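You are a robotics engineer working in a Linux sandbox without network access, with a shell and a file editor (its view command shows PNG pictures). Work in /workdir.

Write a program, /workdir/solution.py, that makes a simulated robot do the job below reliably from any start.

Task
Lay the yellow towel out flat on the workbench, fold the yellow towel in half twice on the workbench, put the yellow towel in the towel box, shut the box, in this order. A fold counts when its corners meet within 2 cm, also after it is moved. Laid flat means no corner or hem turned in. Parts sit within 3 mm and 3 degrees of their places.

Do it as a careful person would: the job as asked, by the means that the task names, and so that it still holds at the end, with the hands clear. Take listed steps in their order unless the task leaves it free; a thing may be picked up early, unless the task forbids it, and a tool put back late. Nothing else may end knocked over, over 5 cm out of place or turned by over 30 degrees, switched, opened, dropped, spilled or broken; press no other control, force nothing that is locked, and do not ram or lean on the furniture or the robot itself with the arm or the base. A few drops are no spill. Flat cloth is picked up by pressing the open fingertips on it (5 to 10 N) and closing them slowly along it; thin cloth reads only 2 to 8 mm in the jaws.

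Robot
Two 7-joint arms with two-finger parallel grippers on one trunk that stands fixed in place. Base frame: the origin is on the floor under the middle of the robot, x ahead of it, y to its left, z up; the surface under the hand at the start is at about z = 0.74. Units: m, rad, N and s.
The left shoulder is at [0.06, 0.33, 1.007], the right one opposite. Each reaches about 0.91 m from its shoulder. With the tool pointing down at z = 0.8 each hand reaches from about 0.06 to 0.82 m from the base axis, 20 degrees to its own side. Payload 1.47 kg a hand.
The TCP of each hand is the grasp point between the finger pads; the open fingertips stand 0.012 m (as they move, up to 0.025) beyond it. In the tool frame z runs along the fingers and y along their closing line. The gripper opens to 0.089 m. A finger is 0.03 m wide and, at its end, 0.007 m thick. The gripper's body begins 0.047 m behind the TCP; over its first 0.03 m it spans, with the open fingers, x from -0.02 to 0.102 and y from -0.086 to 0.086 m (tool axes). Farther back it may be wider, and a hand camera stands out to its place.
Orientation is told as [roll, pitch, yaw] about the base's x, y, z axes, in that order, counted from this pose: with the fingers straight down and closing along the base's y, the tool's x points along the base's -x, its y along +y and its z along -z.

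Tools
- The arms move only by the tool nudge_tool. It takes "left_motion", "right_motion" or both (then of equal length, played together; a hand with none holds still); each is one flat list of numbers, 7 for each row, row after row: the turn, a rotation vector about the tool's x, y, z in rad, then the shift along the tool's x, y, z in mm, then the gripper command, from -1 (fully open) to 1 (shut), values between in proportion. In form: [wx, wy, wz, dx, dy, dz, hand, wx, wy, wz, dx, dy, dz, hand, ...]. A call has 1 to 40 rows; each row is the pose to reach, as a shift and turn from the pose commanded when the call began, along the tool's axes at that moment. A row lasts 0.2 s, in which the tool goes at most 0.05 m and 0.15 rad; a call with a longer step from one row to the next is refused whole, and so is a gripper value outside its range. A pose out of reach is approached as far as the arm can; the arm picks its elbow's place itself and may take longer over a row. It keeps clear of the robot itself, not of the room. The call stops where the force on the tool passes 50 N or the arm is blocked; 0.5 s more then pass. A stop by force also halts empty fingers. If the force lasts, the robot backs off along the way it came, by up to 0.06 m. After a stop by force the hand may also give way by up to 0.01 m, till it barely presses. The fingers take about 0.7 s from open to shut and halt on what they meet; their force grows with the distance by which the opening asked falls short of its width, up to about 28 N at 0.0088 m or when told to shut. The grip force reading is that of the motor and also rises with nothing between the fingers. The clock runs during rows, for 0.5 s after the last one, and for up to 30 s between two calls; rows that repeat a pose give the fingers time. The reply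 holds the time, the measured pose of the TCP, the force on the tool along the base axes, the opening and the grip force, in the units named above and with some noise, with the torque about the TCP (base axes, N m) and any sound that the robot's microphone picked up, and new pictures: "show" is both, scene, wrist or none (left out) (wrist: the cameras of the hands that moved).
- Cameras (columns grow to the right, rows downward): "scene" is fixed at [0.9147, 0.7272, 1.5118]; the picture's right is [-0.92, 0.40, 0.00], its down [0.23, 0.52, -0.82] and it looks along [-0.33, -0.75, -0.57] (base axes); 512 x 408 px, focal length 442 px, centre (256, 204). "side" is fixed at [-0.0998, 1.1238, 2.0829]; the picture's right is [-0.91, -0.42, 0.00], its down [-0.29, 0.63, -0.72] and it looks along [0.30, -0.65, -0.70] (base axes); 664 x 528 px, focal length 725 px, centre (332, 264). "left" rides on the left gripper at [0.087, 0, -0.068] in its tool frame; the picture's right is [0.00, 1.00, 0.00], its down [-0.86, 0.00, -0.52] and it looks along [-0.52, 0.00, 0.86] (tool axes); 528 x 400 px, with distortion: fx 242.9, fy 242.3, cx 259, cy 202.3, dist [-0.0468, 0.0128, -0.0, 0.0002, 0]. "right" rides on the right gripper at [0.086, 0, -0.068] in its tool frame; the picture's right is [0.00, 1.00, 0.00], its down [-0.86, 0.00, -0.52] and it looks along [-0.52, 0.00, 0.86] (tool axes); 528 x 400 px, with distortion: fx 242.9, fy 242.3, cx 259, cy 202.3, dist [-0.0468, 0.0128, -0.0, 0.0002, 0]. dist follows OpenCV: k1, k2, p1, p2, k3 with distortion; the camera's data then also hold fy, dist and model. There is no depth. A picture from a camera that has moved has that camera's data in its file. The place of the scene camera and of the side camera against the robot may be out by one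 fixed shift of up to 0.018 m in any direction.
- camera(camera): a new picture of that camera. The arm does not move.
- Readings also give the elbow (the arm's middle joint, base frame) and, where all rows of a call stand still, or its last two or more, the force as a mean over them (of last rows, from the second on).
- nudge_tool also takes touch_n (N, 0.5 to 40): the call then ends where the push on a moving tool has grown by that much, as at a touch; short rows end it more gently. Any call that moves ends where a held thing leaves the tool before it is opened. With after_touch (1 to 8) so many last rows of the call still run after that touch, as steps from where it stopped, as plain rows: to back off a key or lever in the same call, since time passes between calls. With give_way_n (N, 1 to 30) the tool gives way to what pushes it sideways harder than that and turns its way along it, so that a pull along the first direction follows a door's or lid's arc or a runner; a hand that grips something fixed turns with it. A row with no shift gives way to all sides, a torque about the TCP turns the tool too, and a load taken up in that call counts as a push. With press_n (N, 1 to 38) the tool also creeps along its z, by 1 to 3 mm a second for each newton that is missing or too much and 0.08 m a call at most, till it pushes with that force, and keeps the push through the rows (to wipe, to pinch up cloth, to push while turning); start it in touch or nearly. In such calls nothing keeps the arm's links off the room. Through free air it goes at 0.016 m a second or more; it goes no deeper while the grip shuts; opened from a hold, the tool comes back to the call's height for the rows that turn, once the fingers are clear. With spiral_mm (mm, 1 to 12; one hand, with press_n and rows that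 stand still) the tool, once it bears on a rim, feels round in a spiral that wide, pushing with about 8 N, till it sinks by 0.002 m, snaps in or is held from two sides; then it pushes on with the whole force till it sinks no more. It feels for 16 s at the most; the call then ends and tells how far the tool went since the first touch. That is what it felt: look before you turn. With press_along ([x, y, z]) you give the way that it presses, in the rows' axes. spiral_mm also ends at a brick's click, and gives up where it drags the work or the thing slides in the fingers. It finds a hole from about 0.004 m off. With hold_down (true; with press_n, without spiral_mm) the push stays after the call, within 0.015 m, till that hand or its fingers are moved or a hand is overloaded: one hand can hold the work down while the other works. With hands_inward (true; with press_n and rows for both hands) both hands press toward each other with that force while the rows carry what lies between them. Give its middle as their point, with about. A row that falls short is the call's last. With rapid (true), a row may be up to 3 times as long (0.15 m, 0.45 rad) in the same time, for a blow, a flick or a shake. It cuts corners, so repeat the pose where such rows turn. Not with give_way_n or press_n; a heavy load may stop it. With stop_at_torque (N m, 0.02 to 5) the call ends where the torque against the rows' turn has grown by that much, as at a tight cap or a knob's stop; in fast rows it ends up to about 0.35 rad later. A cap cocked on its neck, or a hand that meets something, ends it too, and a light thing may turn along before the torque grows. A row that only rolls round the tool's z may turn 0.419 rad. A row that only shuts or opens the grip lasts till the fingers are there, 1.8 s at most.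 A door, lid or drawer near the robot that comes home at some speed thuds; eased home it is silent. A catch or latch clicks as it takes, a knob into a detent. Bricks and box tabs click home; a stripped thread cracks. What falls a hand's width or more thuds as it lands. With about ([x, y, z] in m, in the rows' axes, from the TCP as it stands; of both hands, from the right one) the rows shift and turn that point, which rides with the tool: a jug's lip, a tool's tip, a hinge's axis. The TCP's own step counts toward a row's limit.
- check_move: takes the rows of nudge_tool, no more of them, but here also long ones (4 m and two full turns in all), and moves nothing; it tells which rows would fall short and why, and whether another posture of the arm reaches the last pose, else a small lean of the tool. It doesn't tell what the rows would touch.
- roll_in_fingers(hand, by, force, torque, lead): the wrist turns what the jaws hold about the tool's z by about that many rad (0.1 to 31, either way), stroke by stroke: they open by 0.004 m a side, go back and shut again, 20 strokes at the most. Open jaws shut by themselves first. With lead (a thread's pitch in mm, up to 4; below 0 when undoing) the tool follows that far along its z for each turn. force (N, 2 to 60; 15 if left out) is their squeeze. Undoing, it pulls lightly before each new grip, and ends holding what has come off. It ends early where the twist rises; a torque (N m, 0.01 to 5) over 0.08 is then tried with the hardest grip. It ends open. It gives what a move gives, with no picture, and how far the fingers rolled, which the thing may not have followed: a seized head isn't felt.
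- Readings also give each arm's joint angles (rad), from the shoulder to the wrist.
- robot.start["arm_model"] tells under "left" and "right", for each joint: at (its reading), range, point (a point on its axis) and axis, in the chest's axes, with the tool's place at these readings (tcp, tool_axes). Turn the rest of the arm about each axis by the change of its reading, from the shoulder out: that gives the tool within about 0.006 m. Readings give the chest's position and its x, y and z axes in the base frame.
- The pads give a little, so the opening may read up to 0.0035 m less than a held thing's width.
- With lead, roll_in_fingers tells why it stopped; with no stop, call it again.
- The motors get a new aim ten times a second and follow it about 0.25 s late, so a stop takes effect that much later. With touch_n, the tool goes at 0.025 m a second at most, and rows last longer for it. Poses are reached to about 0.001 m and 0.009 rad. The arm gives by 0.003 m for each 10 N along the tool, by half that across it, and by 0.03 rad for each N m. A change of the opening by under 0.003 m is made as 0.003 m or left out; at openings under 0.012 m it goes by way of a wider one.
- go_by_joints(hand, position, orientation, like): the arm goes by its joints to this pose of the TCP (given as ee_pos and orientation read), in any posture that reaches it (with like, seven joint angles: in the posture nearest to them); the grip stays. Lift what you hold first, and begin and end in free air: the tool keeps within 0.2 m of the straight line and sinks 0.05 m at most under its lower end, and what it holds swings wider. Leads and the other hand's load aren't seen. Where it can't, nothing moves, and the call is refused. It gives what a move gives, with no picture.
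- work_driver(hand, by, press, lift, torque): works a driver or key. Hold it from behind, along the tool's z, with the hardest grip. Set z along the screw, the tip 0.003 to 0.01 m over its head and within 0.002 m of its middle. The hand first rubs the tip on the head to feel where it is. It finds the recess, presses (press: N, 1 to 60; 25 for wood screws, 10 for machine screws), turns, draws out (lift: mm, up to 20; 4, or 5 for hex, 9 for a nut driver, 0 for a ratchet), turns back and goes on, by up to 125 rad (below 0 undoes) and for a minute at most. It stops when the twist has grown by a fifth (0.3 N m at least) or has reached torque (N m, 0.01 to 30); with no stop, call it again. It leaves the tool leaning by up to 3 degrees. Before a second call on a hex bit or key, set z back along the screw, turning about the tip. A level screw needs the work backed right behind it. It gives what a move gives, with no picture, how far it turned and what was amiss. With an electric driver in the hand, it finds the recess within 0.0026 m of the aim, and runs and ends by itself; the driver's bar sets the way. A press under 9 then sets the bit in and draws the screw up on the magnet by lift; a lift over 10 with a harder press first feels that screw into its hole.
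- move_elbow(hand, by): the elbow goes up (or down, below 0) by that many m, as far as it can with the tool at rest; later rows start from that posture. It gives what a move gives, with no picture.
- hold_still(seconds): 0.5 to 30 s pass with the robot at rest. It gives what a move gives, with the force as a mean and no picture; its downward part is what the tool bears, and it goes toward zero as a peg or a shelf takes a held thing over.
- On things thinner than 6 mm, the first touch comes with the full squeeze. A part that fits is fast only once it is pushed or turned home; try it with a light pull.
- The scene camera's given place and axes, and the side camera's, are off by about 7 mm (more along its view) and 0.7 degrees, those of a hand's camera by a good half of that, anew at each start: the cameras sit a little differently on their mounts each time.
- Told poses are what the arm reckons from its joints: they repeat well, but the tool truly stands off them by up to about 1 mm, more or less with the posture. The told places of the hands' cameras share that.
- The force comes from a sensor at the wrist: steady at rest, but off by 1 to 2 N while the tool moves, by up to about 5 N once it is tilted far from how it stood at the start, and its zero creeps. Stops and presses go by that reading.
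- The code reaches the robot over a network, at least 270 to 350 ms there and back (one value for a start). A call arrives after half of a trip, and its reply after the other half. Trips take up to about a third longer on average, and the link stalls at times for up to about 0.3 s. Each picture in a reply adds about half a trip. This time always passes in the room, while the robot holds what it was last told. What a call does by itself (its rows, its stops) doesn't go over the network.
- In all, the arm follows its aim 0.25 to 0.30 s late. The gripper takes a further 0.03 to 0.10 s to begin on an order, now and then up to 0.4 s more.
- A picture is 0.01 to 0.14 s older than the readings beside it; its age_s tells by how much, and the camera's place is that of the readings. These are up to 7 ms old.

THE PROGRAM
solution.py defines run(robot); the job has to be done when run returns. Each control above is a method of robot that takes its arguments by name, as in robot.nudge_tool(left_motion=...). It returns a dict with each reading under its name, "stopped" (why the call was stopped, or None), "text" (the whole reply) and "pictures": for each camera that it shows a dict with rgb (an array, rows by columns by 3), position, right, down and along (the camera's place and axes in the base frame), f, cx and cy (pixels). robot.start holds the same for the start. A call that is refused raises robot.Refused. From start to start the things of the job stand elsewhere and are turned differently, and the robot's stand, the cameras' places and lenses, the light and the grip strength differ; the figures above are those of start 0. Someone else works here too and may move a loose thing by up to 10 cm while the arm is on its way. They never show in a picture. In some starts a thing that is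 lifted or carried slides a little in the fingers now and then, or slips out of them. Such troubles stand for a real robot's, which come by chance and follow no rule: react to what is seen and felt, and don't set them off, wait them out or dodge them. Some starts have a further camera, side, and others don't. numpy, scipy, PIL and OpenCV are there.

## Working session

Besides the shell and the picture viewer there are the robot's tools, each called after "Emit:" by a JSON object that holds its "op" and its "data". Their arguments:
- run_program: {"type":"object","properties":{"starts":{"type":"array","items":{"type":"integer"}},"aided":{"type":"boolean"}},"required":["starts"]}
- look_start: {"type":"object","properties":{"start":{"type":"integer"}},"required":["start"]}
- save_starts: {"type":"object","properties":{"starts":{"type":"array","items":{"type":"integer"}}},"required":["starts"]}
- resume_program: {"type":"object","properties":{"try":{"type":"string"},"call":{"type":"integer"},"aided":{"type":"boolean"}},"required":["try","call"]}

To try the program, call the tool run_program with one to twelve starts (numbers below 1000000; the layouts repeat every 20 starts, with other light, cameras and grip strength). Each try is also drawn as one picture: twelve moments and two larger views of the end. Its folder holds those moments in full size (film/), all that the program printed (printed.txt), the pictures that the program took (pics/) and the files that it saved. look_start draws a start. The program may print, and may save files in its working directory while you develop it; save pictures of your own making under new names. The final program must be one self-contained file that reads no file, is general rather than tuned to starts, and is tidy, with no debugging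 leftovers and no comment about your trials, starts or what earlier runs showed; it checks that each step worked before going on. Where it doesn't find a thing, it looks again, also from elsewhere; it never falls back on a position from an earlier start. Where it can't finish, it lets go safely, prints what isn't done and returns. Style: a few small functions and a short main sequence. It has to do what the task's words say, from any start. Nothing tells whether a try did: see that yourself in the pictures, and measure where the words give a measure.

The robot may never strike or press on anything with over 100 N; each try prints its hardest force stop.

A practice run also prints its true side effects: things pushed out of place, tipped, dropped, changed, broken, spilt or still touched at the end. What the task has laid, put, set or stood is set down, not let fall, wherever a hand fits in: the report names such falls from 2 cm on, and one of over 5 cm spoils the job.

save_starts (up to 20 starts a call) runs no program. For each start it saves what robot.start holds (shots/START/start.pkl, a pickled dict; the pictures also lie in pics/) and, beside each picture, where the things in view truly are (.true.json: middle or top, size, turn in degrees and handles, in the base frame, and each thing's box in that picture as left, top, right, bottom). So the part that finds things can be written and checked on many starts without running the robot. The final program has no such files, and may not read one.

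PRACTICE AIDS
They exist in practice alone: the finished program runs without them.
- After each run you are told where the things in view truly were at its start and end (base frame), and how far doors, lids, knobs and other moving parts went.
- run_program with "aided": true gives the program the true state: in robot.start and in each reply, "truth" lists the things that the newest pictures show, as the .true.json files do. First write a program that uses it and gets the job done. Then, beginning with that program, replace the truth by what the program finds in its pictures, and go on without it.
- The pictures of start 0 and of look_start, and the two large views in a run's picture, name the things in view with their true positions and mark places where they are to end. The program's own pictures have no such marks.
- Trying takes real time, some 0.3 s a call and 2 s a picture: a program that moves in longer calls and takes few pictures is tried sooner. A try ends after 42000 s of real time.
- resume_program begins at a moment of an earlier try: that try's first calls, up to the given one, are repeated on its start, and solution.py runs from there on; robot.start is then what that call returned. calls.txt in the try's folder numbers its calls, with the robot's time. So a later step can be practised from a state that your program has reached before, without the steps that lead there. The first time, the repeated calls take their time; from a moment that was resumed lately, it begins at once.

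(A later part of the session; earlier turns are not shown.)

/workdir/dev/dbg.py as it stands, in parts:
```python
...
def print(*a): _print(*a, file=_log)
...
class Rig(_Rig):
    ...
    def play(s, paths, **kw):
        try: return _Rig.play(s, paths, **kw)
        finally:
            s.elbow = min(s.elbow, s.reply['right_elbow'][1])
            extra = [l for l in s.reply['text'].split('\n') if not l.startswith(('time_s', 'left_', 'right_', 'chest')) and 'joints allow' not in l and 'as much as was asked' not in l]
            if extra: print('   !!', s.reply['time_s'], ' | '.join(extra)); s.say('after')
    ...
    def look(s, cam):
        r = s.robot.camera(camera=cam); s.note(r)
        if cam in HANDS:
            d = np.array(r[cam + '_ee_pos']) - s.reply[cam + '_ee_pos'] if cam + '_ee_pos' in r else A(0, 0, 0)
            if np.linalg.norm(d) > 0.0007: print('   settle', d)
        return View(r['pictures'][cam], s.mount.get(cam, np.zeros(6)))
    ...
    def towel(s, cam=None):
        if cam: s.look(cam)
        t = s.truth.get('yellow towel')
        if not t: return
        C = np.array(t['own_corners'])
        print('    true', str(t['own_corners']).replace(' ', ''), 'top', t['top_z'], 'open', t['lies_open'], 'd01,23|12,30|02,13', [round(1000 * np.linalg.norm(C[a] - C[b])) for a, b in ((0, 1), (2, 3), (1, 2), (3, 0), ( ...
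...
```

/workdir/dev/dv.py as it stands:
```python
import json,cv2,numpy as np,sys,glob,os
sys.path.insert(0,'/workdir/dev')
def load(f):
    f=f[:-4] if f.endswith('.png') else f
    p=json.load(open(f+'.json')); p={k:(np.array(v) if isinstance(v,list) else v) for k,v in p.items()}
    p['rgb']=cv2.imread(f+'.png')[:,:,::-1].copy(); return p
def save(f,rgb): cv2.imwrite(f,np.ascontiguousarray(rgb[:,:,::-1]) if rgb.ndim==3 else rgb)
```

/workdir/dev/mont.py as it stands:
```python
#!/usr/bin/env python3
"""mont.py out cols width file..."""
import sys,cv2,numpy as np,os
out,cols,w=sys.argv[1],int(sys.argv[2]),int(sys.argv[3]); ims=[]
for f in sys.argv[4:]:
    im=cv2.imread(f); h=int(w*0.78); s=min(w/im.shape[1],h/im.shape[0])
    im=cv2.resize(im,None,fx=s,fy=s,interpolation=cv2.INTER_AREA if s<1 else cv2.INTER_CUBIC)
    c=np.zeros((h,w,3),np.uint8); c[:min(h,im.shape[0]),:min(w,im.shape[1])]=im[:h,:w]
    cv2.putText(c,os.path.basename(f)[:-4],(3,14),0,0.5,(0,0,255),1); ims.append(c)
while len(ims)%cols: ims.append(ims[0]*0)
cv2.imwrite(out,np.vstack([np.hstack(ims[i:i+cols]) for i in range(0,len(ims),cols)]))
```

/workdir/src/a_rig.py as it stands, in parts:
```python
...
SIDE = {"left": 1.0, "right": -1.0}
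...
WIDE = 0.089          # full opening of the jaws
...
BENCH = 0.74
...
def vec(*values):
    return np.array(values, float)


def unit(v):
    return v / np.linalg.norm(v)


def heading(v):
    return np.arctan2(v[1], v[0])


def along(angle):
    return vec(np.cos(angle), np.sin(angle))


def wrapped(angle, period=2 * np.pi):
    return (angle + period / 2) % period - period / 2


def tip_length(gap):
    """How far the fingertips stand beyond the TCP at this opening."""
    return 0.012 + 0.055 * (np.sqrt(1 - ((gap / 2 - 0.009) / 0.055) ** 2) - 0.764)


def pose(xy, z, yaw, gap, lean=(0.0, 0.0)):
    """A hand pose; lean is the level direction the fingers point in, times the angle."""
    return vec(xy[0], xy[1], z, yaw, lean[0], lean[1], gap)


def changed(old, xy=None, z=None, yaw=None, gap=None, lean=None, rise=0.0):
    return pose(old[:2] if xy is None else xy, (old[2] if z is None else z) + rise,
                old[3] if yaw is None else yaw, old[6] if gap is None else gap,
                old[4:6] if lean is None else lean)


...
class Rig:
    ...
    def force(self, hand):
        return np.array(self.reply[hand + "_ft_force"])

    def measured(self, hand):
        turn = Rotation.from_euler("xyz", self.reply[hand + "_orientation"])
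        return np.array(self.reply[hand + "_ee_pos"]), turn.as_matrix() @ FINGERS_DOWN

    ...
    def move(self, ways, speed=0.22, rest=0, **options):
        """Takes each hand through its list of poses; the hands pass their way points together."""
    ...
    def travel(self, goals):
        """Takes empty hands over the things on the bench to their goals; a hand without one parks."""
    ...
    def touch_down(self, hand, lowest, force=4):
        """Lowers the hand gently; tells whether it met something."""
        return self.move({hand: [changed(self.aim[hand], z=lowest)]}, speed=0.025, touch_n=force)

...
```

```bash
cd /workdir; cat dev/dbg.py; cat dev/mk2.sh dev/brief.sh dev/last.sh; ls dev; ls runs 2>/dev/null | tail -30
```

```text
import time
np.set_printoptions(precision=4, suppress=True, linewidth=200)
_log = open('log.txt', 'w', buffering=1); _print = print
def print(*a): _print(*a, file=_log)
_Rig = Rig
class Rig(_Rig):
    def __init__(s, robot):
        s.truth = {}; s.t0 = time.time(); s.note(robot.start); s.elbow = 0
        _Rig.__init__(s, robot)
    def note(s, r):
        for t in r.get('truth') or []: s.truth[t['name']] = t
    def play(s, paths, **kw):
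        try: return _Rig.play(s, paths, **kw)
        finally:
            s.elbow = min(s.elbow, s.reply['right_elbow'][1])
            extra = [l for l in s.reply['text'].split('\n') if not l.startswith(('time_s', 'left_', 'right_', 'chest')) and 'joints allow' not in l and 'as much as was asked' not in l]
            if extra: print('   !!', s.reply['time_s'], ' | '.join(extra)); s.say('after')
    def swing(s, hand, goal):
        print('   swing', hand, goal); _Rig.swing(s, hand, goal); s.say('swung', [hand])
    def look(s, cam):
        r = s.robot.camera(camera=cam); s.note(r)
        if cam in HANDS:
            d = np.array(r[cam + '_ee_pos']) - s.reply[cam + '_ee_pos'] if cam + '_ee_pos' in r else A(0, 0, 0)
            if np.linalg.norm(d) > 0.0007: print('   settle', d)
        return View(r['pictures'][cam], s.mount.get(cam, np.zeros(6)))
    def say(s, tag, hands=HANDS):
        r = s.reply; f = lambda v, n=3: str(np.round(v, n).tolist()).replace(' ', '')
        print(f"[{tag}] t={r['time_s']} wall={time.time()-s.t0:.0f} elb={s.elbow:.2f}", *[f"| {h[0]} {f(r[h+'_ee_pos'])} w={r[h+'_grip_width']} j={f(r[h+'_joint angles'],1)}" for h in hands])
    def towel(s, cam=None):
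        if cam: s.look(cam)
        t = s.truth.get('yellow towel')
        if not t: return
        C = np.array(t['own_corners'])
        print('    true', str(t['own_corners']).replace(' ', ''), 'top', t['top_z'], 'open', t['lies_open'], 'd01,23|12,30|02,13', [round(1000 * np.linalg.norm(C[a] - C[b])) for a, b in ((0, 1), (2, 3), (1, 2), (3, 0), (0, 2), (1, 3))]); return t
A = vec; PI = np.pi
def _wrap(name, after):
    f = globals().get(name)
    if f is None: return
    def g(*a, **k):
        r = f(*a, **k); after(r, *a, **k); return r
    globals()[name] = g
def _before(name, before):
    f = globals().get(name)
    if f is None: return
    def g(*a, **k):
        before(*a, **k); return f(*a, **k)
    globals()[name] = g
_wrap('find_towel', lambda p, rig, *a: (rig.say('towel', []), print(f'    seen a={p.area/TOWEL.prod():.3f} size={p.size} mid={p.middle} clear={p.clear.mean():.2f}', *[f'({c.tip[0]:.3f},{c.tip[1]:.3f})f{c.flaw:.1f}' for c in corners_of(p.outline)]), rig.towel()))
_wrap('find_block', lambda p, rig, hand, near, top, lid, *a: print('    lid' if lid else '    box', p, 'true', {k: v for k, v in rig.truth.get('towel box lid' if lid else 'towel box', {}).items() if k in ('centre', 'top', 'yaw', 'tilt')}))
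_wrap('fit_mount', lambda r, *a: print('    mount', *r))
_wrap('rectangle_of', lambda r, *a: print('    quad', str(np.round(r, 3).tolist()).replace(' ', '')))
_wrap('pinch', lambda r, rig, spots, *a: rig.say('pinched', list(spots)))
_wrap('edge_pinch', lambda r, rig, *a, **k: rig.say('edge pinched', ['right']))
_wrap('carry', lambda r, rig, ways, *a, **k: rig.say('carried' + (' taut' if r else ''), list(ways)))
_before('recover', lambda rig, *a: rig.say('RECOVER'))
for _n in ('trail', 'spread', 'fold_lengthwise', 'fold_across', 'stow', 'shift_lid', 'shut_box', 'free_box'): _before(_n, lambda *a, _n=_n, **k: print('==', _n))
_wrap('lid_in_hand', lambda r, rig, *a: print('    in hand', r, 'tcp', rig.measured('right')[0], 'F', rig.force('right'), {k: v for k, v in rig.truth.get('towel box lid', {}).items() if k in ('centre', 'yaw', 'tilt')}))
_wrap('is_stowed', lambda r, rig, *a: (print('== stowed', r), rig.towel()))
_wrap('make_room', lambda r, rig, site: print('    site', site.near, site.right, site.left, site.middle))
#!/bin/sh
cd /workdir; cat src/[a-y]_*.py dev/dbg.py $(for f in "$@"; do echo dev/$f.py; done) > solution.py; python3 -c "import ast;ast.parse(open('solution.py').read())"; date
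#!/bin/sh
# brief.sh rundir : condensed log
grep -v "^    seen\|^    site" /workdir/runs/$1/log.txt | grep -v '^\[carried\]\|^\[after\]\|^\[towel\]\|    mount\|    box \[\|in hand\|    lid \[\|settle' | sed 's/ j=\[[^]]*\]//g; s/ wall=[0-9]*//; s/ elb=[-0-9.]*//; s/ size=\[[^]]*\]//; s/ mid=\[[^]]*\]//; s/d01,23|12,30|02,13//; s/0\.\([0-9]\)/.\1/g; s/ clear=1.00//' | cut -c1-190
#!/bin/sh
# last.sh [n pics] [cols] [width] [run dir]
d=${4:-$(ls -d /workdir/runs/* | tail -1)}; cd $d/pics
/workdir/dev/mont.py /workdir/v/m.png ${2:-4} ${3:-440} $(ls *.png | grep -v '^000' | tail -${1:-12}); echo $d; date
brief.sh
col.py
dbg.py
dists.py
dv.py
e1.py
e2.py
e3.py
e4.py
e5.py
e6.py
e7.py
e8.py
e9.py
f1.py
g1.py
g2.py
g3.py
last.sh
lib.py
mk.sh
mk2.sh
mont.py
sheet.py
t1.py
t2.py
t3.py
t4.py
t5.py
t6.py
t7.py
t8.py
truths.py
x.py
zoom0.py
002_start9
003_start9
004_start9
005_start9
006_start9
007_start9
008_start9
009_start9
010_start9
011_start9
012_start9
013_start11
013_start15
013_start2
014_start9
015_start9
016_start9
017_start0
017_start11
017_start12
017_start15
017_start17
017_start3
017_start4
017_start5
```

```bash
cd /workdir && dev/brief.sh 017_start0; cat dev/t5.py; ls runs/017_start0/pics | tr '\n' ' '
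```

```text
    true [[.768,.141,.76],[.842,.264,.796],[.641,.281,.776],[.644,.102,.747]] top .799 open .32  [148, 181, 203, 131, 190, 260]
== trail
[pinched] t=48.5 | l [.724,.196,.789] w=.0115
    true [[.523,-.233,.746],[.571,-.115,.744],[.393,-.209,.743],[.387,-.237,.743]] top .793 open .28  [127, 29, 201, 136, 132, 221]
== trail
[RECOVER] t=72.6 | l [.378,.621,1.019] w=.0868 | r [.555,-.126,.772] w=.0011
Trying again: the fingers found no cloth
    true [[.536,-.23,.746],[.573,-.115,.743],[.398,-.207,.743],[.392,-.238,.743]] top .793 open .28  [121, 32, 198, 144, 140, 219]
== trail
[pinched] t=86.0 | r [.557,-.124,.775] w=.0036
    true [[.359,-.313,.743],[.372,-.403,.745],[.539,-.221,.743],[.623,-.044,.743]] top .784 open .39  [91, 196, 247, 377, 202, 438]
== spread
[RECOVER] t=112.3 | l [.614,-.104,.771] w=.0081 | r [.37,-.385,.771] w=.0
Trying again: the fingers found no cloth
    true [[.358,-.315,.743],[.378,-.405,.743],[.538,-.224,.743],[.62,-.042,.743]] top .777 open .4  [92, 200, 242, 378, 202, 436]
== spread
[pinched] t=133.8 | l [.61,-.059,.77] w=.0053 | r [.34,-.337,.769] w=.0087
    true [[.444,-.357,.743],[.383,-.456,.743],[.551,-.099,.743],[.302,-.006,.743]] top .767 open .67  [116, 266, 395, 379, 279, 457]
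== spread
[pinched] t=164.4 | l [.533,-.107,.77] w=.0039 | r [.306,-.386,.772] w=.0073
[carried taut] t=169.6 | l [.521,-.029,1.062] w=.0031 | r [.52,-.391,1.06] w=.0048
    true [[.441,-.358,.75],[.43,-.379,.759],[.316,-.018,.757],[.567,-.11,.751]] top .772 open .65  [25, 267, 379, 278, 362, 302]
== spread
[pinched] t=196.2 | l [.547,-.118,.77] w=.0053 | r [.407,-.39,.775] w=.0067
[carried taut] t=203.7 | l [.519,-.045,1.061] w=.0028 | r [.52,-.376,1.06] w=.0064
    true [[.306,-.323,.747],[.305,-.385,.743],[.363,-.054,.743],[.321,-.037,.749]] top .77 open .5  [62, 46, 336, 286, 275, 348]
== spread
[pinched] t=23.9 | l [.332,-.051,.77] w=.0045 | r [.398,-.398,.772] w=.0036
    true [[.403,-.361,.743],[.378,-.387,.743],[.559,-.101,.743],[.31,-.009,.753]] top .781 open .62  [36, 266, 338, 364, 303, 384]
== trail
[pinched] t=264.6 | r [.431,-.161,.768] w=.0053
    true [[.517,-.144,.743],[.485,-.21,.743],[.395,-.255,.774],[.434,-.2,.772]] top .794 open .32  [73, 67, 105, 104, 168, 60]
== spread
[RECOVER] t=292.7 | l [.506,-.162,.77] w=.0039 | r [.324,-.383,.776] w=.0
Trying again: the fingers found no cloth
    true [[.522,-.135,.743],[.489,-.201,.743],[.403,-.247,.773],[.446,-.198,.776]] top .785 open .33  [74, 65, 102, 104, 166, 54]
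== trail
[pinched] t=307.5 | r [.51,-.152,.768] w=.0036
    true [[.313,-.37,.746],[.427,-.148,.753],[.599,-.003,.746],[.526,-.18,.745]] top .78 open .5  [250, 191, 225, 285, 465, 104]
== spread
[pinched] t=334.6 | l [.597,-.022,.77] w=.0036 | r [.326,-.356,.768] w=.0039
[RECOVER] t=348.1 | l [.33,-.019,.776] w=.0011 | r [.33,-.4,.776] w=.0031
Trying again: the cloth slipped from the fingers
    true [[.331,-.412,.755],[.48,-.328,.743],[.328,-.018,.745],[.58,-.125,.743]] top .782 open .48  [171, 274, 345, 380, 394, 226]
== spread
[pinched] t=368.1 | l [.56,-.133,.77] w=.0053 | r [.343,-.411,.769] w=.0039
[carried taut] t=373.1 | l [.519,-.033,1.059] w=.0045 | r [.519,-.386,1.06] w=.0039
    true [[.315,-.403,.755],[.583,-.4,.743],[.581,.0,.743],[.31,-.019,.759]] top .759 open 1.0  [268, 272, 400, 384, 483, 469]
== spread
[pinched] t=40.9 | l [.568,-.017,.77] w=.0036 | r [.572,-.381,.768] w=.0048
[carried taut] t=406.5 | l [.52,-.032,1.061] w=.0036 | r [.52,-.388,1.06] w=.0039
    true [[.58,-.421,.743],[.306,-.406,.753],[.31,-.029,.753],[.58,-.023,.743]] top .754 open 1.0  [275, 270, 377, 398, 476, 471]
[RECOVER] t=421.0 | l [.381,.621,1.019] w=.0871 | r [.521,-.209,1.049] w=.0888
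Trying again: the towel does not come to lie flat
    true [[.58,-.421,.743],[.306,-.406,.753],[.31,-.029,.753],[.58,-.023,.743]] top .754 open 1.0  [275, 270, 377, 398, 476, 471]
    quad [[.304,-.027],[.3,-.412],[.588,-.426],[.583,-.024]]
== fold_lengthwise
[pinched] t=433.4 | l [.439,-.048,.77] w=.0064 | r [.44,-.397,.769] w=.0073
    true [[.464,-.411,.743],[.426,-.4,.749],[.414,-.017,.755],[.415,-.031,.748]] top .764 open .51  [40, 16, 383, 383, 397, 369]
    quad [[.405,-.014],[.427,-.414],[.56,-.39],[.55,-.001]]
== fold_across
[edge pinched] t=455.9 | r [.492,-.377,.77] w=.0073
    true [[.395,-.019,.764],[.395,-.009,.749],[.407,-.01,.745],[.41,-.028,.743]] top .783 open .26  [18, 18, 13, 27, 24, 25]
    quad [[.383,-.013],[.419,-.204],[.554,-.183],[.547,.01]]
    true [[.395,-.019,.764],[.395,-.009,.749],[.407,-.01,.745],[.41,-.028,.743]] top .783 open .26  [18, 18, 13, 27, 24, 25]
[RECOVER] t=475.2 | l [.38,.62,1.02] w=.0885 | r [.526,-.097,1.05] w=.0888
Trying again: the layers of the fold do not meet
    true [[.395,-.019,.764],[.395,-.009,.749],[.407,-.01,.745],[.41,-.028,.743]] top .783 open .26  [18, 18, 13, 27, 24, 25]
== trail
[pinched] t=489.5 | r [.475,-.073,.782] w=.0148
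import sys; sys.path.insert(0,'/workdir/dev')
from dv import *
exec(open('src/a_rig.py').read()+open('src/b_see.py').read())
np.set_printoptions(precision=3,suppress=True,linewidth=200)
def draw(f,S=1100):
    pic=load(f); v=View(pic); ps=v.patches('towel',0.744)
    im=np.zeros((560,700,3),np.uint8)
    if not ps: return im
    p=ps[0]; c=p.middle
    X,Y=np.meshgrid(c[0]+(280-np.arange(560))/S,c[1]+(350-np.arange(700))/S,indexing='ij')
    sl=v.slopes_to(np.column_stack([X.ravel(),Y.ravel(),X.ravel()*0+.744])).clip(-1.6,1.6)
    uv=cv2.projectPoints(np.column_stack([sl,np.ones(len(sl))]),np.zeros(3),np.zeros(3),v.lens,v.dist)[0].reshape(560,700,2).astype(np.float32)
    im=cv2.remap(pic['rgb'],uv[...,0],uv[...,1],cv2.INTER_CUBIC)
    px=lambda q:(int(350-(q[1]-c[1])*S),int(280-(q[0]-c[0])*S))
    for q in ring_of(p.outline)[::2]: cv2.circle(im,px(q),0,(255,0,0),-1)
    for k in corners_of(p.outline):
        cv2.line(im,px(k.tip),px(k.tip+.03*k.inward),(0,0,255),1); cv2.putText(im,f'{k.flaw:.1f}/{np.degrees(k.opening):.0f}/{k.blunt*1000:.0f}',px(k.tip-.015*k.inward+(0,.04)),0,.55,(200,0,200),2)
    cv2.putText(im,f'{f[5:14]} {os.path.basename(f)} a={p.area/TOWEL.prod():.2f} {p.size} c={p.middle} {p.clear.mean():.2f}',(3,16),0,.55,(255,0,0),2)
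    return im
if __name__=='__main__':
    ims=[draw(f) for f in sys.argv[2:]]; n=int(sys.argv[1])
    while len(ims)%n: ims.append(ims[0]*0)
    im=np.vstack([np.hstack(ims[i:i+n]) for i in range(0,len(ims),n)]); s=min(1,1900/im.shape[1])
    save('v/m.png',cv2.resize(im,None,fx=s,fy=s,interpolation=cv2.INTER_AREA))
000_left.json 000_left.png 000_right.json 000_right.png 000_scene.json 000_scene.png 000_side.json 000_side.png 003_right.json 003_right.png 005_right.json 005_right.png 007_right.json 007_right.png 010_right.json 010_right.png 012_right.json 012_right.png 015_right.json 015_right.png 017_left.json 017_left.png 020_left.json 020_left.png 022_left.json 022_left.png 025_left.json 025_left.png 027_left.json 027_left.png 039_right.json 039_right.png 047_right.json 047_right.png 058_right.json 058_right.png 068_right.json 068_right.png 082_right.json 082_right.png 096_right.json 096_right.png 110_right.json 110_right.png 123_right.json 123_right.png 133_right.json 133_right.png 141_right.json 141_right.png 150_right.json 150_right.png 163_right.json 163_right.png 175_right.json 175_right.png 188_right.json 188_right.png 189_right.json 189_right.png 199_right.json 199_right.png 207_right.json 207_right.png 210_right.json 210_right.png 212_right.json 212_right.png 214_right.json 214_right.png 
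```

```bash
cd /workdir && cat shots/0/pics/*scene*.true.json 2>/dev/null | head -60; ls shots | tr '\n' ' '
```

```text
{"time_s": 0.0, "things": [{"name": "yellow towel", "centre": [0.739, 0.195, 0.762], "corners": [[0.641, 0.281, 0.776], [0.644, 0.102, 0.747], [0.819, 0.105, 0.756], [0.836, 0.278, 0.755]], "top_z": 0.799, "own_corners": [[0.768, 0.141, 0.76], [0.842, 0.264, 0.796], [0.641, 0.281, 0.776], [0.644, 0.102, 0.747]], "lies_open": 0.32, "box": [173, 306, 290, 399]}, {"name": "workbench", "top": [0.647, -0.245, 0.74], "size": [1.18, 0.78], "yaw": -90.0}, {"name": "towel box", "top": [0.467, -0.585, 0.745], "size": [0.18, 0.24], "yaw": -90.0}, {"name": "towel box lid", "centre": [0.425, 0.177, 0.757], "size": [0.19, 0.25, 0.034], "yaw": -1.0, "tilt": 0, "foot_top_z": [0.74, 0.774], "box": [290, 255, 420, 355]}, {"name": "drip tray", "centre": [0.74, 0.192, 0.754], "size": [0.19, 0.21, 0.028], "yaw": -89.0, "tilt": 0, "foot_top_z": [0.74, 0.768], "box": [165, 299, 290, 408]}]}0 1 10 11 12 13 14 15 16 17 18 19 2 3 4 5 6 7 8 9 
```

```bash
cd /workdir && P=runs/017_start0/pics; python3 dev/t5.py 4 $P/039_right.png $P/058_right.png $P/068_right.png $P/082_right.png $P/096_right.png $P/110_right.png $P/123_right.png $P/133_right.png $P/150_right.png $P/163_right.png $P/175_right.png $P/188_right.png
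```

```text
(no output)
```

View /workdir/v/m.png

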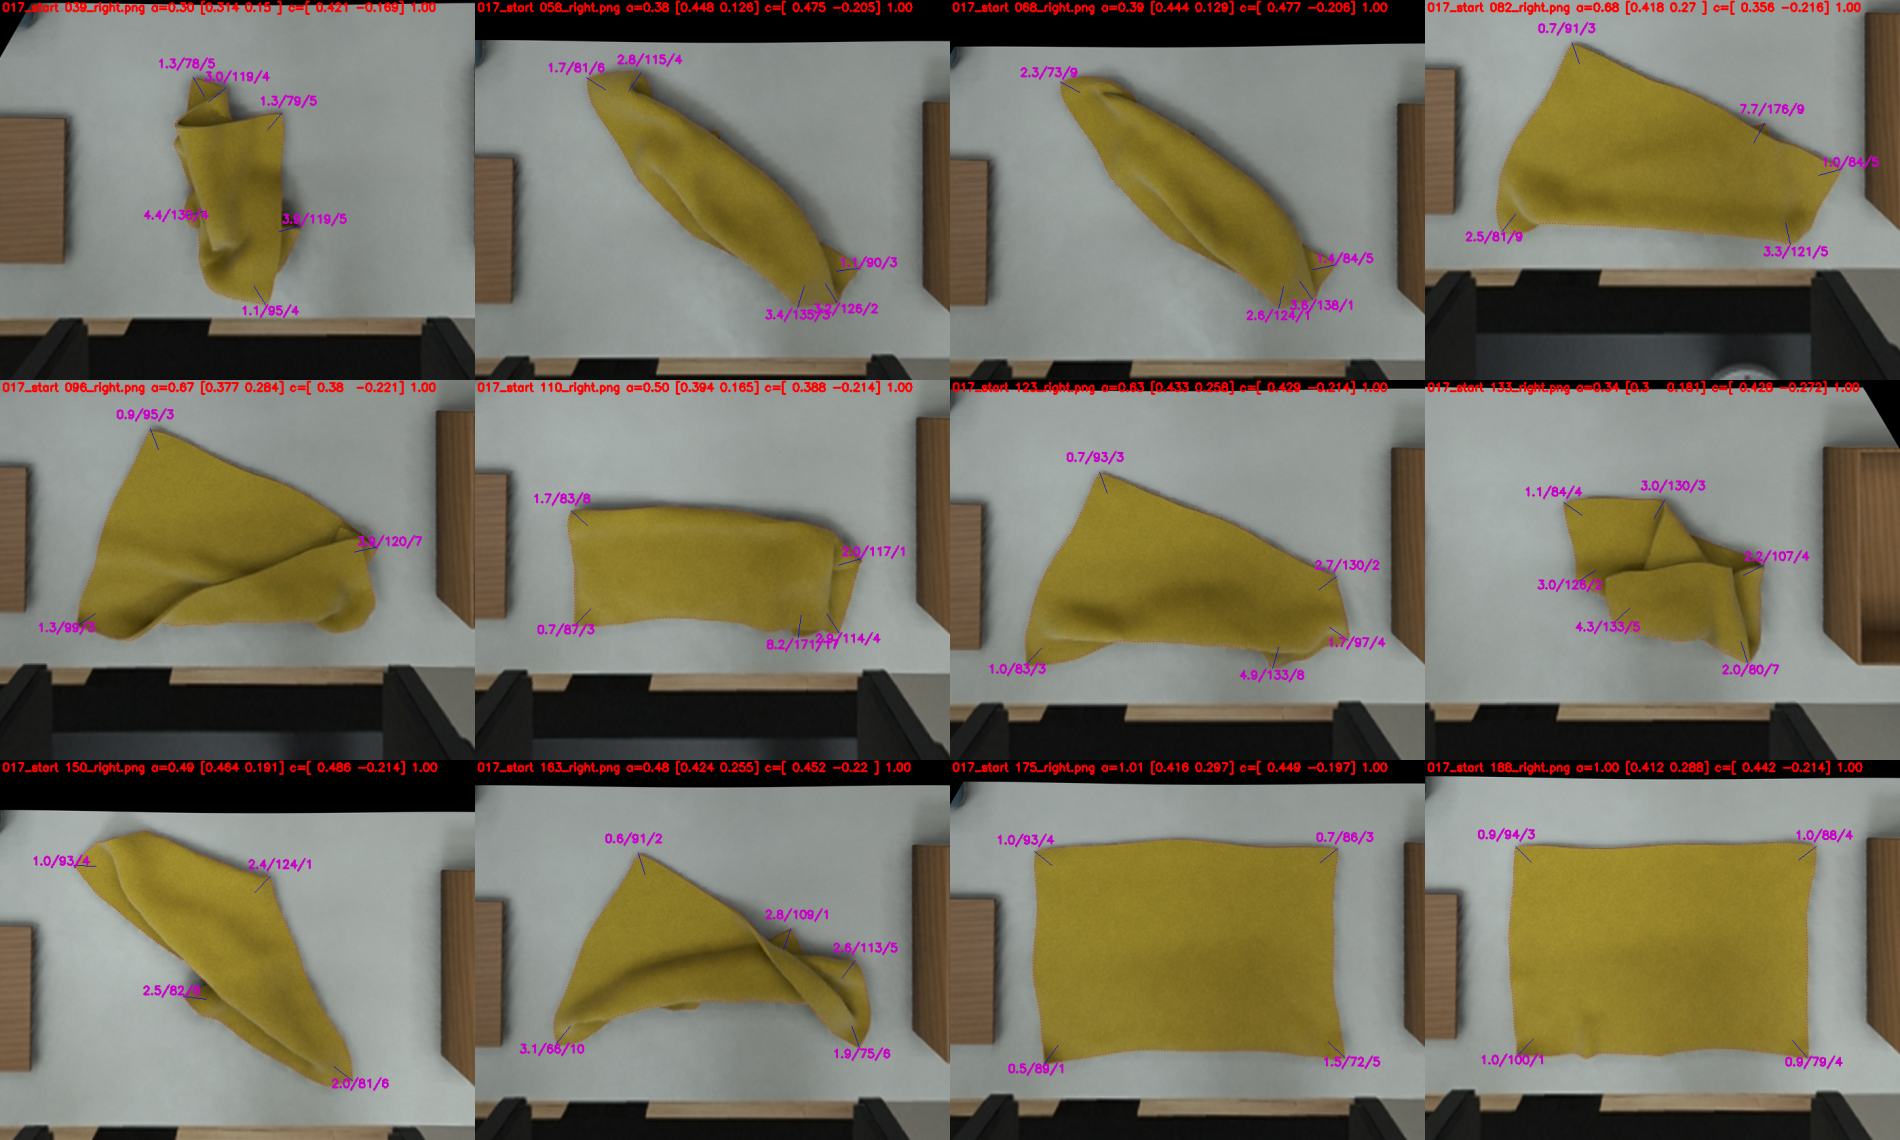

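```bash
cd /workdir && for s in 3 12 17; do echo "--- $s"; dev/brief.sh 017_start$s | awk '/== fold_lengthwise/{p=1} {a[NR]=$0} p&&!q{print a[NR-2]; print a[NR-1]; q=1} p{print}' | grep -v "shift_lid\|shut_box" | head -24; done; sed -n '150,200p' runs/017_start3/calls.txt | cut -c1-110 | head -5; grep -n "camera" runs/017_start3/calls.txt | cut -c1-60 | tr '\n' ';'
```

```text
--- 3
    true [[.566,-.377,.743],[.306,-.363,.743],[.324,.026,.75],[.598,.013,.743]] top .75 open 1.0  [260, 274, 389, 391, 470, 476]
    quad [[.319,.031],[.306,-.359],[.573,-.379],[.599,.01]]
== fold_lengthwise
[RECOVER] t=214.3 | l [.452,.0,.77] w=.0 | r [.437,-.348,.769] w=.0061
Trying again: the fingers found no cloth
    true [[.563,-.378,.743],[.305,-.361,.743],[.328,.026,.75],[.595,.012,.743]] top .752 open .99  [259, 267, 388, 391, 467, 472]
    quad [[.323,.033],[.304,-.358],[.569,-.379],[.597,.009]]
== fold_lengthwise
[pinched] t=231.7 | l [.455,-.001,.772] w=.0058 | r [.434,-.347,.769] w=.0067
    true [[.432,-.359,.745],[.424,-.354,.745],[.417,.031,.756],[.421,.029,.743]] top .763 open .53  [9, 14, 385, 388, 390, 383]
    quad [[.414,.037],[.422,-.359],[.557,-.347],[.555,.052]]
== fold_across
[edge pinched] t=251.9 | r [.49,-.324,.77] w=.0122
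    true [[.422,.045,.763],[.418,.052,.76],[.417,.04,.749],[.421,.036,.743]] top .776 open .28  [9, 8, 16, 22, 16, 24]
    quad [[.415,.053],[.407,-.151],[.56,-.145],[.557,.046]]
    true [[.422,.045,.763],[.418,.052,.76],[.417,.04,.749],[.421,.036,.743]] top .776 open .28  [9, 8, 16, 22, 16, 24]
    quad [[.416,.054],[.407,-.151],[.561,-.145],[.558,.047]]
== stow
[edge pinched] t=279.9 | r [.485,-.128,.774] w=.0122
== stowed True
    true [[.553,-.461,.766],[.562,-.465,.765],[.563,-.467,.756],[.555,-.475,.748]] top .78 open .27  [10, 14, 9, 23, 15, 21]
The towel lies folded in the shut box.
--- 12
    true [[.628,-.305,.743],[.348,-.305,.746],[.341,.081,.75],[.615,.095,.743]] top .753 open 1.0  [280, 274, 386, 400, 481, 481]
    quad [[.338,.088],[.348,-.302],[.631,-.305],[.618,.09]]
== fold_lengthwise
[pinched] t=215.7 | l [.475,.068,.769] w=.0065 | r [.484,-.282,.77] w=.0043
    true [[.448,-.313,.745],[.444,-.305,.753],[.444,.078,.753],[.452,.073,.745]] top .76 open .52  [12, 12, 383, 386, 391, 378]
    quad [[.443,.084],[.444,-.308],[.583,-.308],[.583,.093]]
== fold_across
[edge pinched] t=238.3 | r [.512,-.275,.77] w=.0104
    true [[.451,.111,.773],[.454,.124,.754],[.447,.101,.749],[.455,.1,.743]] top .784 open .27  [23, 10, 25, 32, 26, 26]
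    quad [[.439,.128],[.437,-.079],[.579,-.082],[.588,.108]]
    true [[.451,.111,.773],[.454,.124,.754],[.447,.101,.749],[.455,.1,.743]] top .784 open .27  [23, 10, 25, 32, 26, 26]
    quad [[.44,.128],[.438,-.08],[.58,-.081],[.588,.107]]
== stow
[edge pinched] t=264.6 | r [.509,-.06,.775] w=.0101
== stowed True
    true [[.6,-.404,.765],[.624,-.43,.76],[.61,-.427,.755],[.604,-.432,.749]] top .785 open .28  [36, 10, 15, 32, 27, 23]
   !! 302.9 stopped in row 8 (left hand): the held thing left the tool; the commanded pose is now the measured one
[RECOVER] t=302.9 | l [.48,.07,.817] w=.0 | r [.38,-.484,1.02] w=.0868
Trying again: stopped in row 8 (left hand): the held thing left the tool; the commanded pose is now the measured one
== free_box
== stowed True
    true [[.6,-.404,.765],[.624,-.43,.76],[.61,-.427,.755],[.604,-.432,.749]] top .785 open .28  [36, 10, 15, 32, 27, 23]
[RECOVER] t=355.8 | l [.384,.618,1.019] w=.0887 | r [.496,-.075,.778] w=.0
Trying again: the fingers missed the knob
--- 17
    true [[.305,-.466,.749],[.579,-.474,.743],[.59,-.076,.744],[.317,-.077,.754]] top .754 open 1.0  [274, 273, 398, 389, 483, 476]
    quad [[.307,-.08],[.301,-.469],[.582,-.474],[.591,-.074]]
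== fold_lengthwise
[pinched] t=409.0 | l [.454,-.099,.77] w=.0046 | r [.447,-.45,.77] w=.0053
    true [[.494,-.455,.743],[.501,-.449,.744],[.507,-.066,.753],[.501,-.071,.743]] top .76 open .52  [9, 13, 383, 384, 389, 378]
    quad [[.365,-.05],[.359,-.454],[.505,-.455],[.507,-.065]]
== fold_across
[edge pinched] t=431.7 | r [.438,-.42,.771] w=.0112
    true [[.494,-.059,.763],[.498,-.045,.76],[.507,-.059,.75],[.501,-.063,.743]] top .779 open .28  [15, 10, 19, 22, 18, 25]
    quad [[.359,-.053],[.36,-.247],[.516,-.252],[.509,-.042]]
    true [[.494,-.059,.763],[.498,-.045,.76],[.507,-.059,.75],[.501,-.063,.743]] top .779 open .28  [15, 10, 19, 22, 18, 25]
    quad [[.36,-.053],[.361,-.247],[.516,-.252],[.509,-.042]]
== stow
[edge pinched] t=462.4 | r [.438,-.23,.773] w=.0105
== stowed True
    true [[.548,-.713,.769],[.563,-.707,.765],[.563,-.706,.755],[.549,-.702,.748]] top .782 open .29  [17, 16, 10, 24, 22, 23]
The towel lies folded in the shut box.
2:2 6.2 s camera;4:4 7.9 s camera;6:6 10.3 s camera;8:8 15.0 s camera;10:10 18.9 s camera;12:12 22.9 s camera;14:14 26.0 s camera;16:16 27.8 s camera;18:18 30.4 s camera;20:20 32.9 s camera;28:28 48.5 s camera;30:30 51.9 s camera;32:32 53.9 s camera;34:34 55.6 s camera;42:42 80.2 s camera;50:50 104.7 s camera;61:61 134.1 s camera;72:72 166.1 s camera;79:79 183.5 s camera;86:86 203.0 s camera;93:93 221.1 s camera;102:102 244.4 s camera;110:110 263.2 s camera;112:112 267.1 s camera;114:114 271.1 s camera;123:123 300.7 s camera;125:125 302.4 s camera;127:127 306.8 s camera;131:131 313.8 s camera;134:134 321.5 s camera;138:138 326.8 s camera;
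```

```bash
cd /workdir && cat dev/g1.py | head -30; cat > dev/h1.py <<'EOF'

def side_look(rig, xy, frm, hand='right', d=0.10, z=0.83):
    """oblique view of xy from direction frm"""
    frm = unit(vec(*frm))
    yaw = heading(-frm)   # camera sits on the -along(yaw) side
    yaw = SIDE[hand] * PI + wrapped(yaw - SIDE[hand] * PI)
    rig.travel({hand: pose(xy + 0.0 * frm, z, yaw, WIDE)})
    rig.look(hand)

def pat(rig, xy, yaw, gap=0.0, f=6):
    rig.travel({'right': pose(xy, 0.79 + tip_length(gap), yaw, gap)})
    rig.touch_down('right', BENCH + tip_length(gap), 3)
    print('  touched tip z', rig.measured('right')[0][2] - tip_length(gap))
    rig.play({'right': [rig.aim['right']] * 5}, press_n=f)
    print('  pressed tip z', rig.measured('right')[0][2] - tip_length(gap), rig.force('right'))
    rig.look('right'); rig.towel()
    rig.move({'right': [changed(rig.aim['right'], rise=0.04)]}, 0.1)

def run(robot):
    rig = Rig(robot)
    t = rig.towel('right'); C = np.array(t['own_corners']); c = C.mean(0)[:2]
    side_look(rig, c, (-1, 0.0), z=0.82); rig.towel()
    side_look(rig, c, (0.3, 1), z=0.82); rig.towel()
    pat(rig, C[np.argmax(C[:, 2]), :2] + (0.008, -0.008), -PI * 0.75)
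    side_look(rig, c, (-1, 0.0), z=0.82); rig.towel()
    pat(rig, C[np.argmax(C[:, 2]), :2] + (0.025, -0.025), -PI * 0.75, f=10)
    side_look(rig, c, (-1, 0.0), z=0.82); rig.towel()
    rig.robot.hold_still(seconds=10); rig.towel('right')
    side_look(rig, c, (0.3, 1), z=0.82); rig.towel()
EOF
dev/mk2.sh h1
```

```text
def run(robot):
    rig = Rig(robot); site = Site.__new__(Site); site.box = A(0.417, -0.535, 0); rig.aside['right'] = -0.535
    quad = check_folded(rig, A(0.43, -0.06), TOWEL / 2, 4)
    _carry = carry
    def c2(rig, ways, *a, **k):
        for p in ways['right']: _carry(rig, {'right': [p]}, *a, **k); rig.towel('right')
    globals()['carry'] = c2
    stow(rig, site, quad); rig.towel('right')
    look_at(rig, 'right', site.box[:2], 0.97, -1.5 * PI); rig.towel(); look_at(rig, 'right', site.box[:2], 0.97, -PI)
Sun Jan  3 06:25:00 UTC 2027
```

Emit:
{"op": "resume_program", "data": {"try": "017_start3", "call": 110, "aided": true}}

```text
start 3: the program ran to its end; ended at 369 s after 36 calls; force stops 0; side effects: none; picture: runs/018_start3/film.png
truly, at the start (base frame, m): yellow towel middle [0.666, 0.242, 0.762], its own corners [[0.704, 0.194, 0.76], [0.755, 0.328, 0.796], [0.554, 0.309, 0.776], [0.589, 0.133, 0.747]], 32% lying open; workbench top [0.647, -0.195, 0.74], turned -90.0 degrees; towel box top [0.467, -0.535, 0.745], turned -90.0 degrees; towel box lid middle [0.397, 0.168, 0.757], turned 10.0 degrees; drip tray middle [0.667, 0.239, 0.754], turned -78.0 degrees; towel box middle [0.467, -0.535, 0.767], turned -90.0 degrees
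truly, at the end (base frame, m): yellow towel middle [0.485, -0.049, 0.753], its own corners [[0.42, 0.045, 0.763], [0.416, 0.051, 0.758], [0.417, 0.039, 0.749], [0.42, 0.035, 0.743]], 28% lying open; workbench top [0.647, -0.195, 0.74], turned -90.0 degrees; towel box top [0.467, -0.535, 0.745], turned -90.0 degrees; towel box lid middle [0.399, 0.191, 0.757], turned 0.0 degrees; drip tray middle [0.667, 0.239, 0.754], turned -78.0 degrees
```

```bash
cd /workdir; cat runs/018_start3/log.txt | cut -c1-200; dev/last.sh 8 3 600 /workdir/runs/018_start3
```

```text
    true [[0.422,0.045,0.763],[0.418,0.052,0.76],[0.417,0.04,0.749],[0.421,0.036,0.743]] top 0.776 open 0.28 d01,23|12,30|02,13 [9, 8, 16, 22, 16, 24]
   !! 269.1 right hand out of reach, approached as far as the arm can: row 18 (row 18: joint 1, 7 at its end (1 is at the shoulder); short by 0.007 m and 0.105 rad)
[after] t=269.1 wall=10 elb=-0.30 | l [0.379,0.62,1.02] w=0.089 j=[-0.2,-0.2,-0.5,2.1,-0.1,1.2,-0.7] | r [0.455,0.009,0.933] w=0.089 j=[3.1,-0.3,-2.3,1.9,-0.3,1.1,3.1]
   swing left [0.38   0.62   1.02   3.1416 0.     0.     0.089 ]
[swung] t=270.2 wall=12 elb=-0.30 | l [0.38,0.62,1.02] w=0.089 j=[-0.1,-0.2,-0.6,2.1,-0.1,1.3,-0.6]
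   swing right [ 0.4195  0.0433  0.88   -6.2832  0.      0.      0.089 ]
[swung] t=276.4 wall=25 elb=-0.30 | r [0.42,0.043,0.881] w=0.089 j=[-0.3,1.3,1.7,1.9,-1.2,1.6,-1.6]
    true [[0.422,0.045,0.763],[0.418,0.052,0.76],[0.417,0.04,0.749],[0.421,0.036,0.743]] top 0.776 open 0.28 d01,23|12,30|02,13 [9, 8, 16, 22, 16, 24]
   !! 282.0 right hand out of reach, approached as far as the arm can: row 15 (row 15: joint 7 at its end (1 is at the shoulder); short by 0.0 m and 0.122 rad)
[after] t=282.0 wall=35 elb=-0.38 | l [0.38,0.62,1.02] w=0.089 j=[-0.1,-0.2,-0.6,2.1,-0.1,1.2,-0.6] | r [0.42,0.043,0.88] w=0.089 j=[-0.3,1.6,1.9,1.9,-1.5,1.9,-3.1]
   swing right [ 0.4195  0.0433  0.88   -1.8623  0.      0.      0.089 ]
[swung] t=287.2 wall=44 elb=-0.38 | r [0.42,0.043,0.88] w=0.089 j=[0.4,0.3,0.5,2.0,-0.2,0.9,-0.4]
    true [[0.422,0.045,0.763],[0.418,0.052,0.76],[0.417,0.04,0.749],[0.421,0.036,0.743]] top 0.776 open 0.28 d01,23|12,30|02,13 [9, 8, 16, 22, 16, 24]
  touched tip z 0.7536613601349978
  pressed tip z 0.7515613601349979 [ 0.5 -0.9  5.2]
    true [[0.423,0.046,0.747],[0.42,0.052,0.743],[0.419,0.039,0.742],[0.422,0.035,0.741]] top 0.776 open 0.27 d01,23|12,30|02,13 [8, 5, 13, 13, 9, 17]
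   !! 306.2 right hand out of reach, approached as far as the arm can: row 33 (row 33: joint 7 at its end (1 is at the shoulder); short by 0.0 m and 0.087 rad)
[after] t=306.2 wall=105 elb=-0.38 | l [0.38,0.62,1.02] w=0.089 j=[-0.1,-0.2,-0.6,2.1,-0.1,1.2,-0.6] | r [0.421,0.043,0.88] w=0.0883 j=[1.9,1.6,-1.9,1.9,1.5,1.9,3.1]
   swing right [ 0.4195  0.0433  0.88   -6.2832  0.      0.      0.089 ]
[swung] t=313.5 wall=117 elb=-0.38 | r [0.419,0.044,0.88] w=0.0883 j=[-0.3,1.3,1.7,1.9,-1.2,1.6,-1.6]
    true [[0.421,0.045,0.762],[0.417,0.052,0.759],[0.417,0.039,0.749],[0.421,0.035,0.743]] top 0.776 open 0.28 d01,23|12,30|02,13 [9, 8, 16, 21, 15, 24]
   !! 319.0 right hand out of reach, approached as far as the arm can: row 15 (row 15: joint 7 at its end (1 is at the shoulder); short by 0.001 m and 0.157 rad)
[after] t=319.0 wall=126 elb=-0.38 | l [0.38,0.62,1.02] w=0.089 j=[-0.1,-0.2,-0.6,2.1,-0.1,1.2,-0.6] | r [0.43,0.034,0.88] w=0.0512 j=[-0.3,1.6,1.9,1.9,-1.5,1.9,-3.1]
   swing right [ 0.447   0.02    0.88   -2.3562  0.      0.      0.    ]
[swung] t=323.8 wall=134 elb=-0.38 | r [0.447,0.02,0.88] w=0.0512 j=[0.4,0.3,0.4,2.0,-0.1,0.9,0.0]
  touched tip z 0.7569613601349978
  pressed tip z 0.7531613601349978 [-1.2 -1.1  9.2]
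    true [[0.424,0.044,0.763],[0.419,0.051,0.758],[0.418,0.04,0.747],[0.421,0.036,0.742]] top 0.776 open 0.27 d01,23|12,30|02,13 [10, 7, 16, 23, 18, 22]
   !! 339.0 right hand out of reach, approached as far as the arm can: row 33 (row 33: joint 7 at its end (1 is at the shoulder); short by 0.001 m and 0.087 rad)
[after] t=339.0 wall=194 elb=-0.38 | l [0.38,0.62,1.02] w=0.089 j=[-0.1,-0.2,-0.6,2.1,-0.1,1.2,-0.6] | r [0.42,0.044,0.88] w=0.089 j=[1.9,1.6,-1.9,1.9,1.5,1.9,3.1]
   swing right [ 0.4195  0.0433  0.88   -6.2832  0.      0.      0.089 ]
[swung] t=345.5 wall=205 elb=-0.38 | r [0.42,0.043,0.88] w=0.089 j=[-0.3,1.3,1.7,1.9,-1.2,1.6,-1.6]
    true [[0.42,0.045,0.763],[0.416,0.051,0.758],[0.417,0.039,0.749],[0.42,0.035,0.743]] top 0.776 open 0.28 d01,23|12,30|02,13 [9, 8, 15, 22, 16, 22]
    true [[0.42,0.045,0.763],[0.416,0.051,0.758],[0.417,0.039,0.749],[0.42,0.035,0.743]] top 0.776 open 0.28 d01,23|12,30|02,13 [9, 8, 15, 22, 16, 22]
   !! 362.7 right hand out of reach, approached as far as the arm can: row 15 (row 15: joint 7 at its end (1 is at the shoulder); short by 0.0 m and 0.105 rad)
[after] t=362.7 wall=228 elb=-0.38 | l [0.38,0.62,1.02] w=0.089 j=[-0.1,-0.2,-0.6,2.1,-0.1,1.2,-0.6] | r [0.419,0.043,0.88] w=0.089 j=[-0.3,1.6,1.9,1.9,-1.5,1.9,-3.1]
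   swing right [ 0.4195  0.0433  0.88   -1.8623  0.      0.      0.089 ]
[swung] t=366.7 wall=232 elb=-0.38 | r [0.42,0.043,0.88] w=0.089 j=[0.4,0.3,0.5,2.0,-0.2,0.9,-0.4]
    true [[0.42,0.045,0.763],[0.416,0.051,0.758],[0.417,0.039,0.749],[0.42,0.035,0.743]] top 0.776 open 0.28 d01,23|12,30|02,13 [9, 8, 15, 22, 16, 22]
/workdir/runs/018_start3
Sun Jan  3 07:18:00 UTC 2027
```

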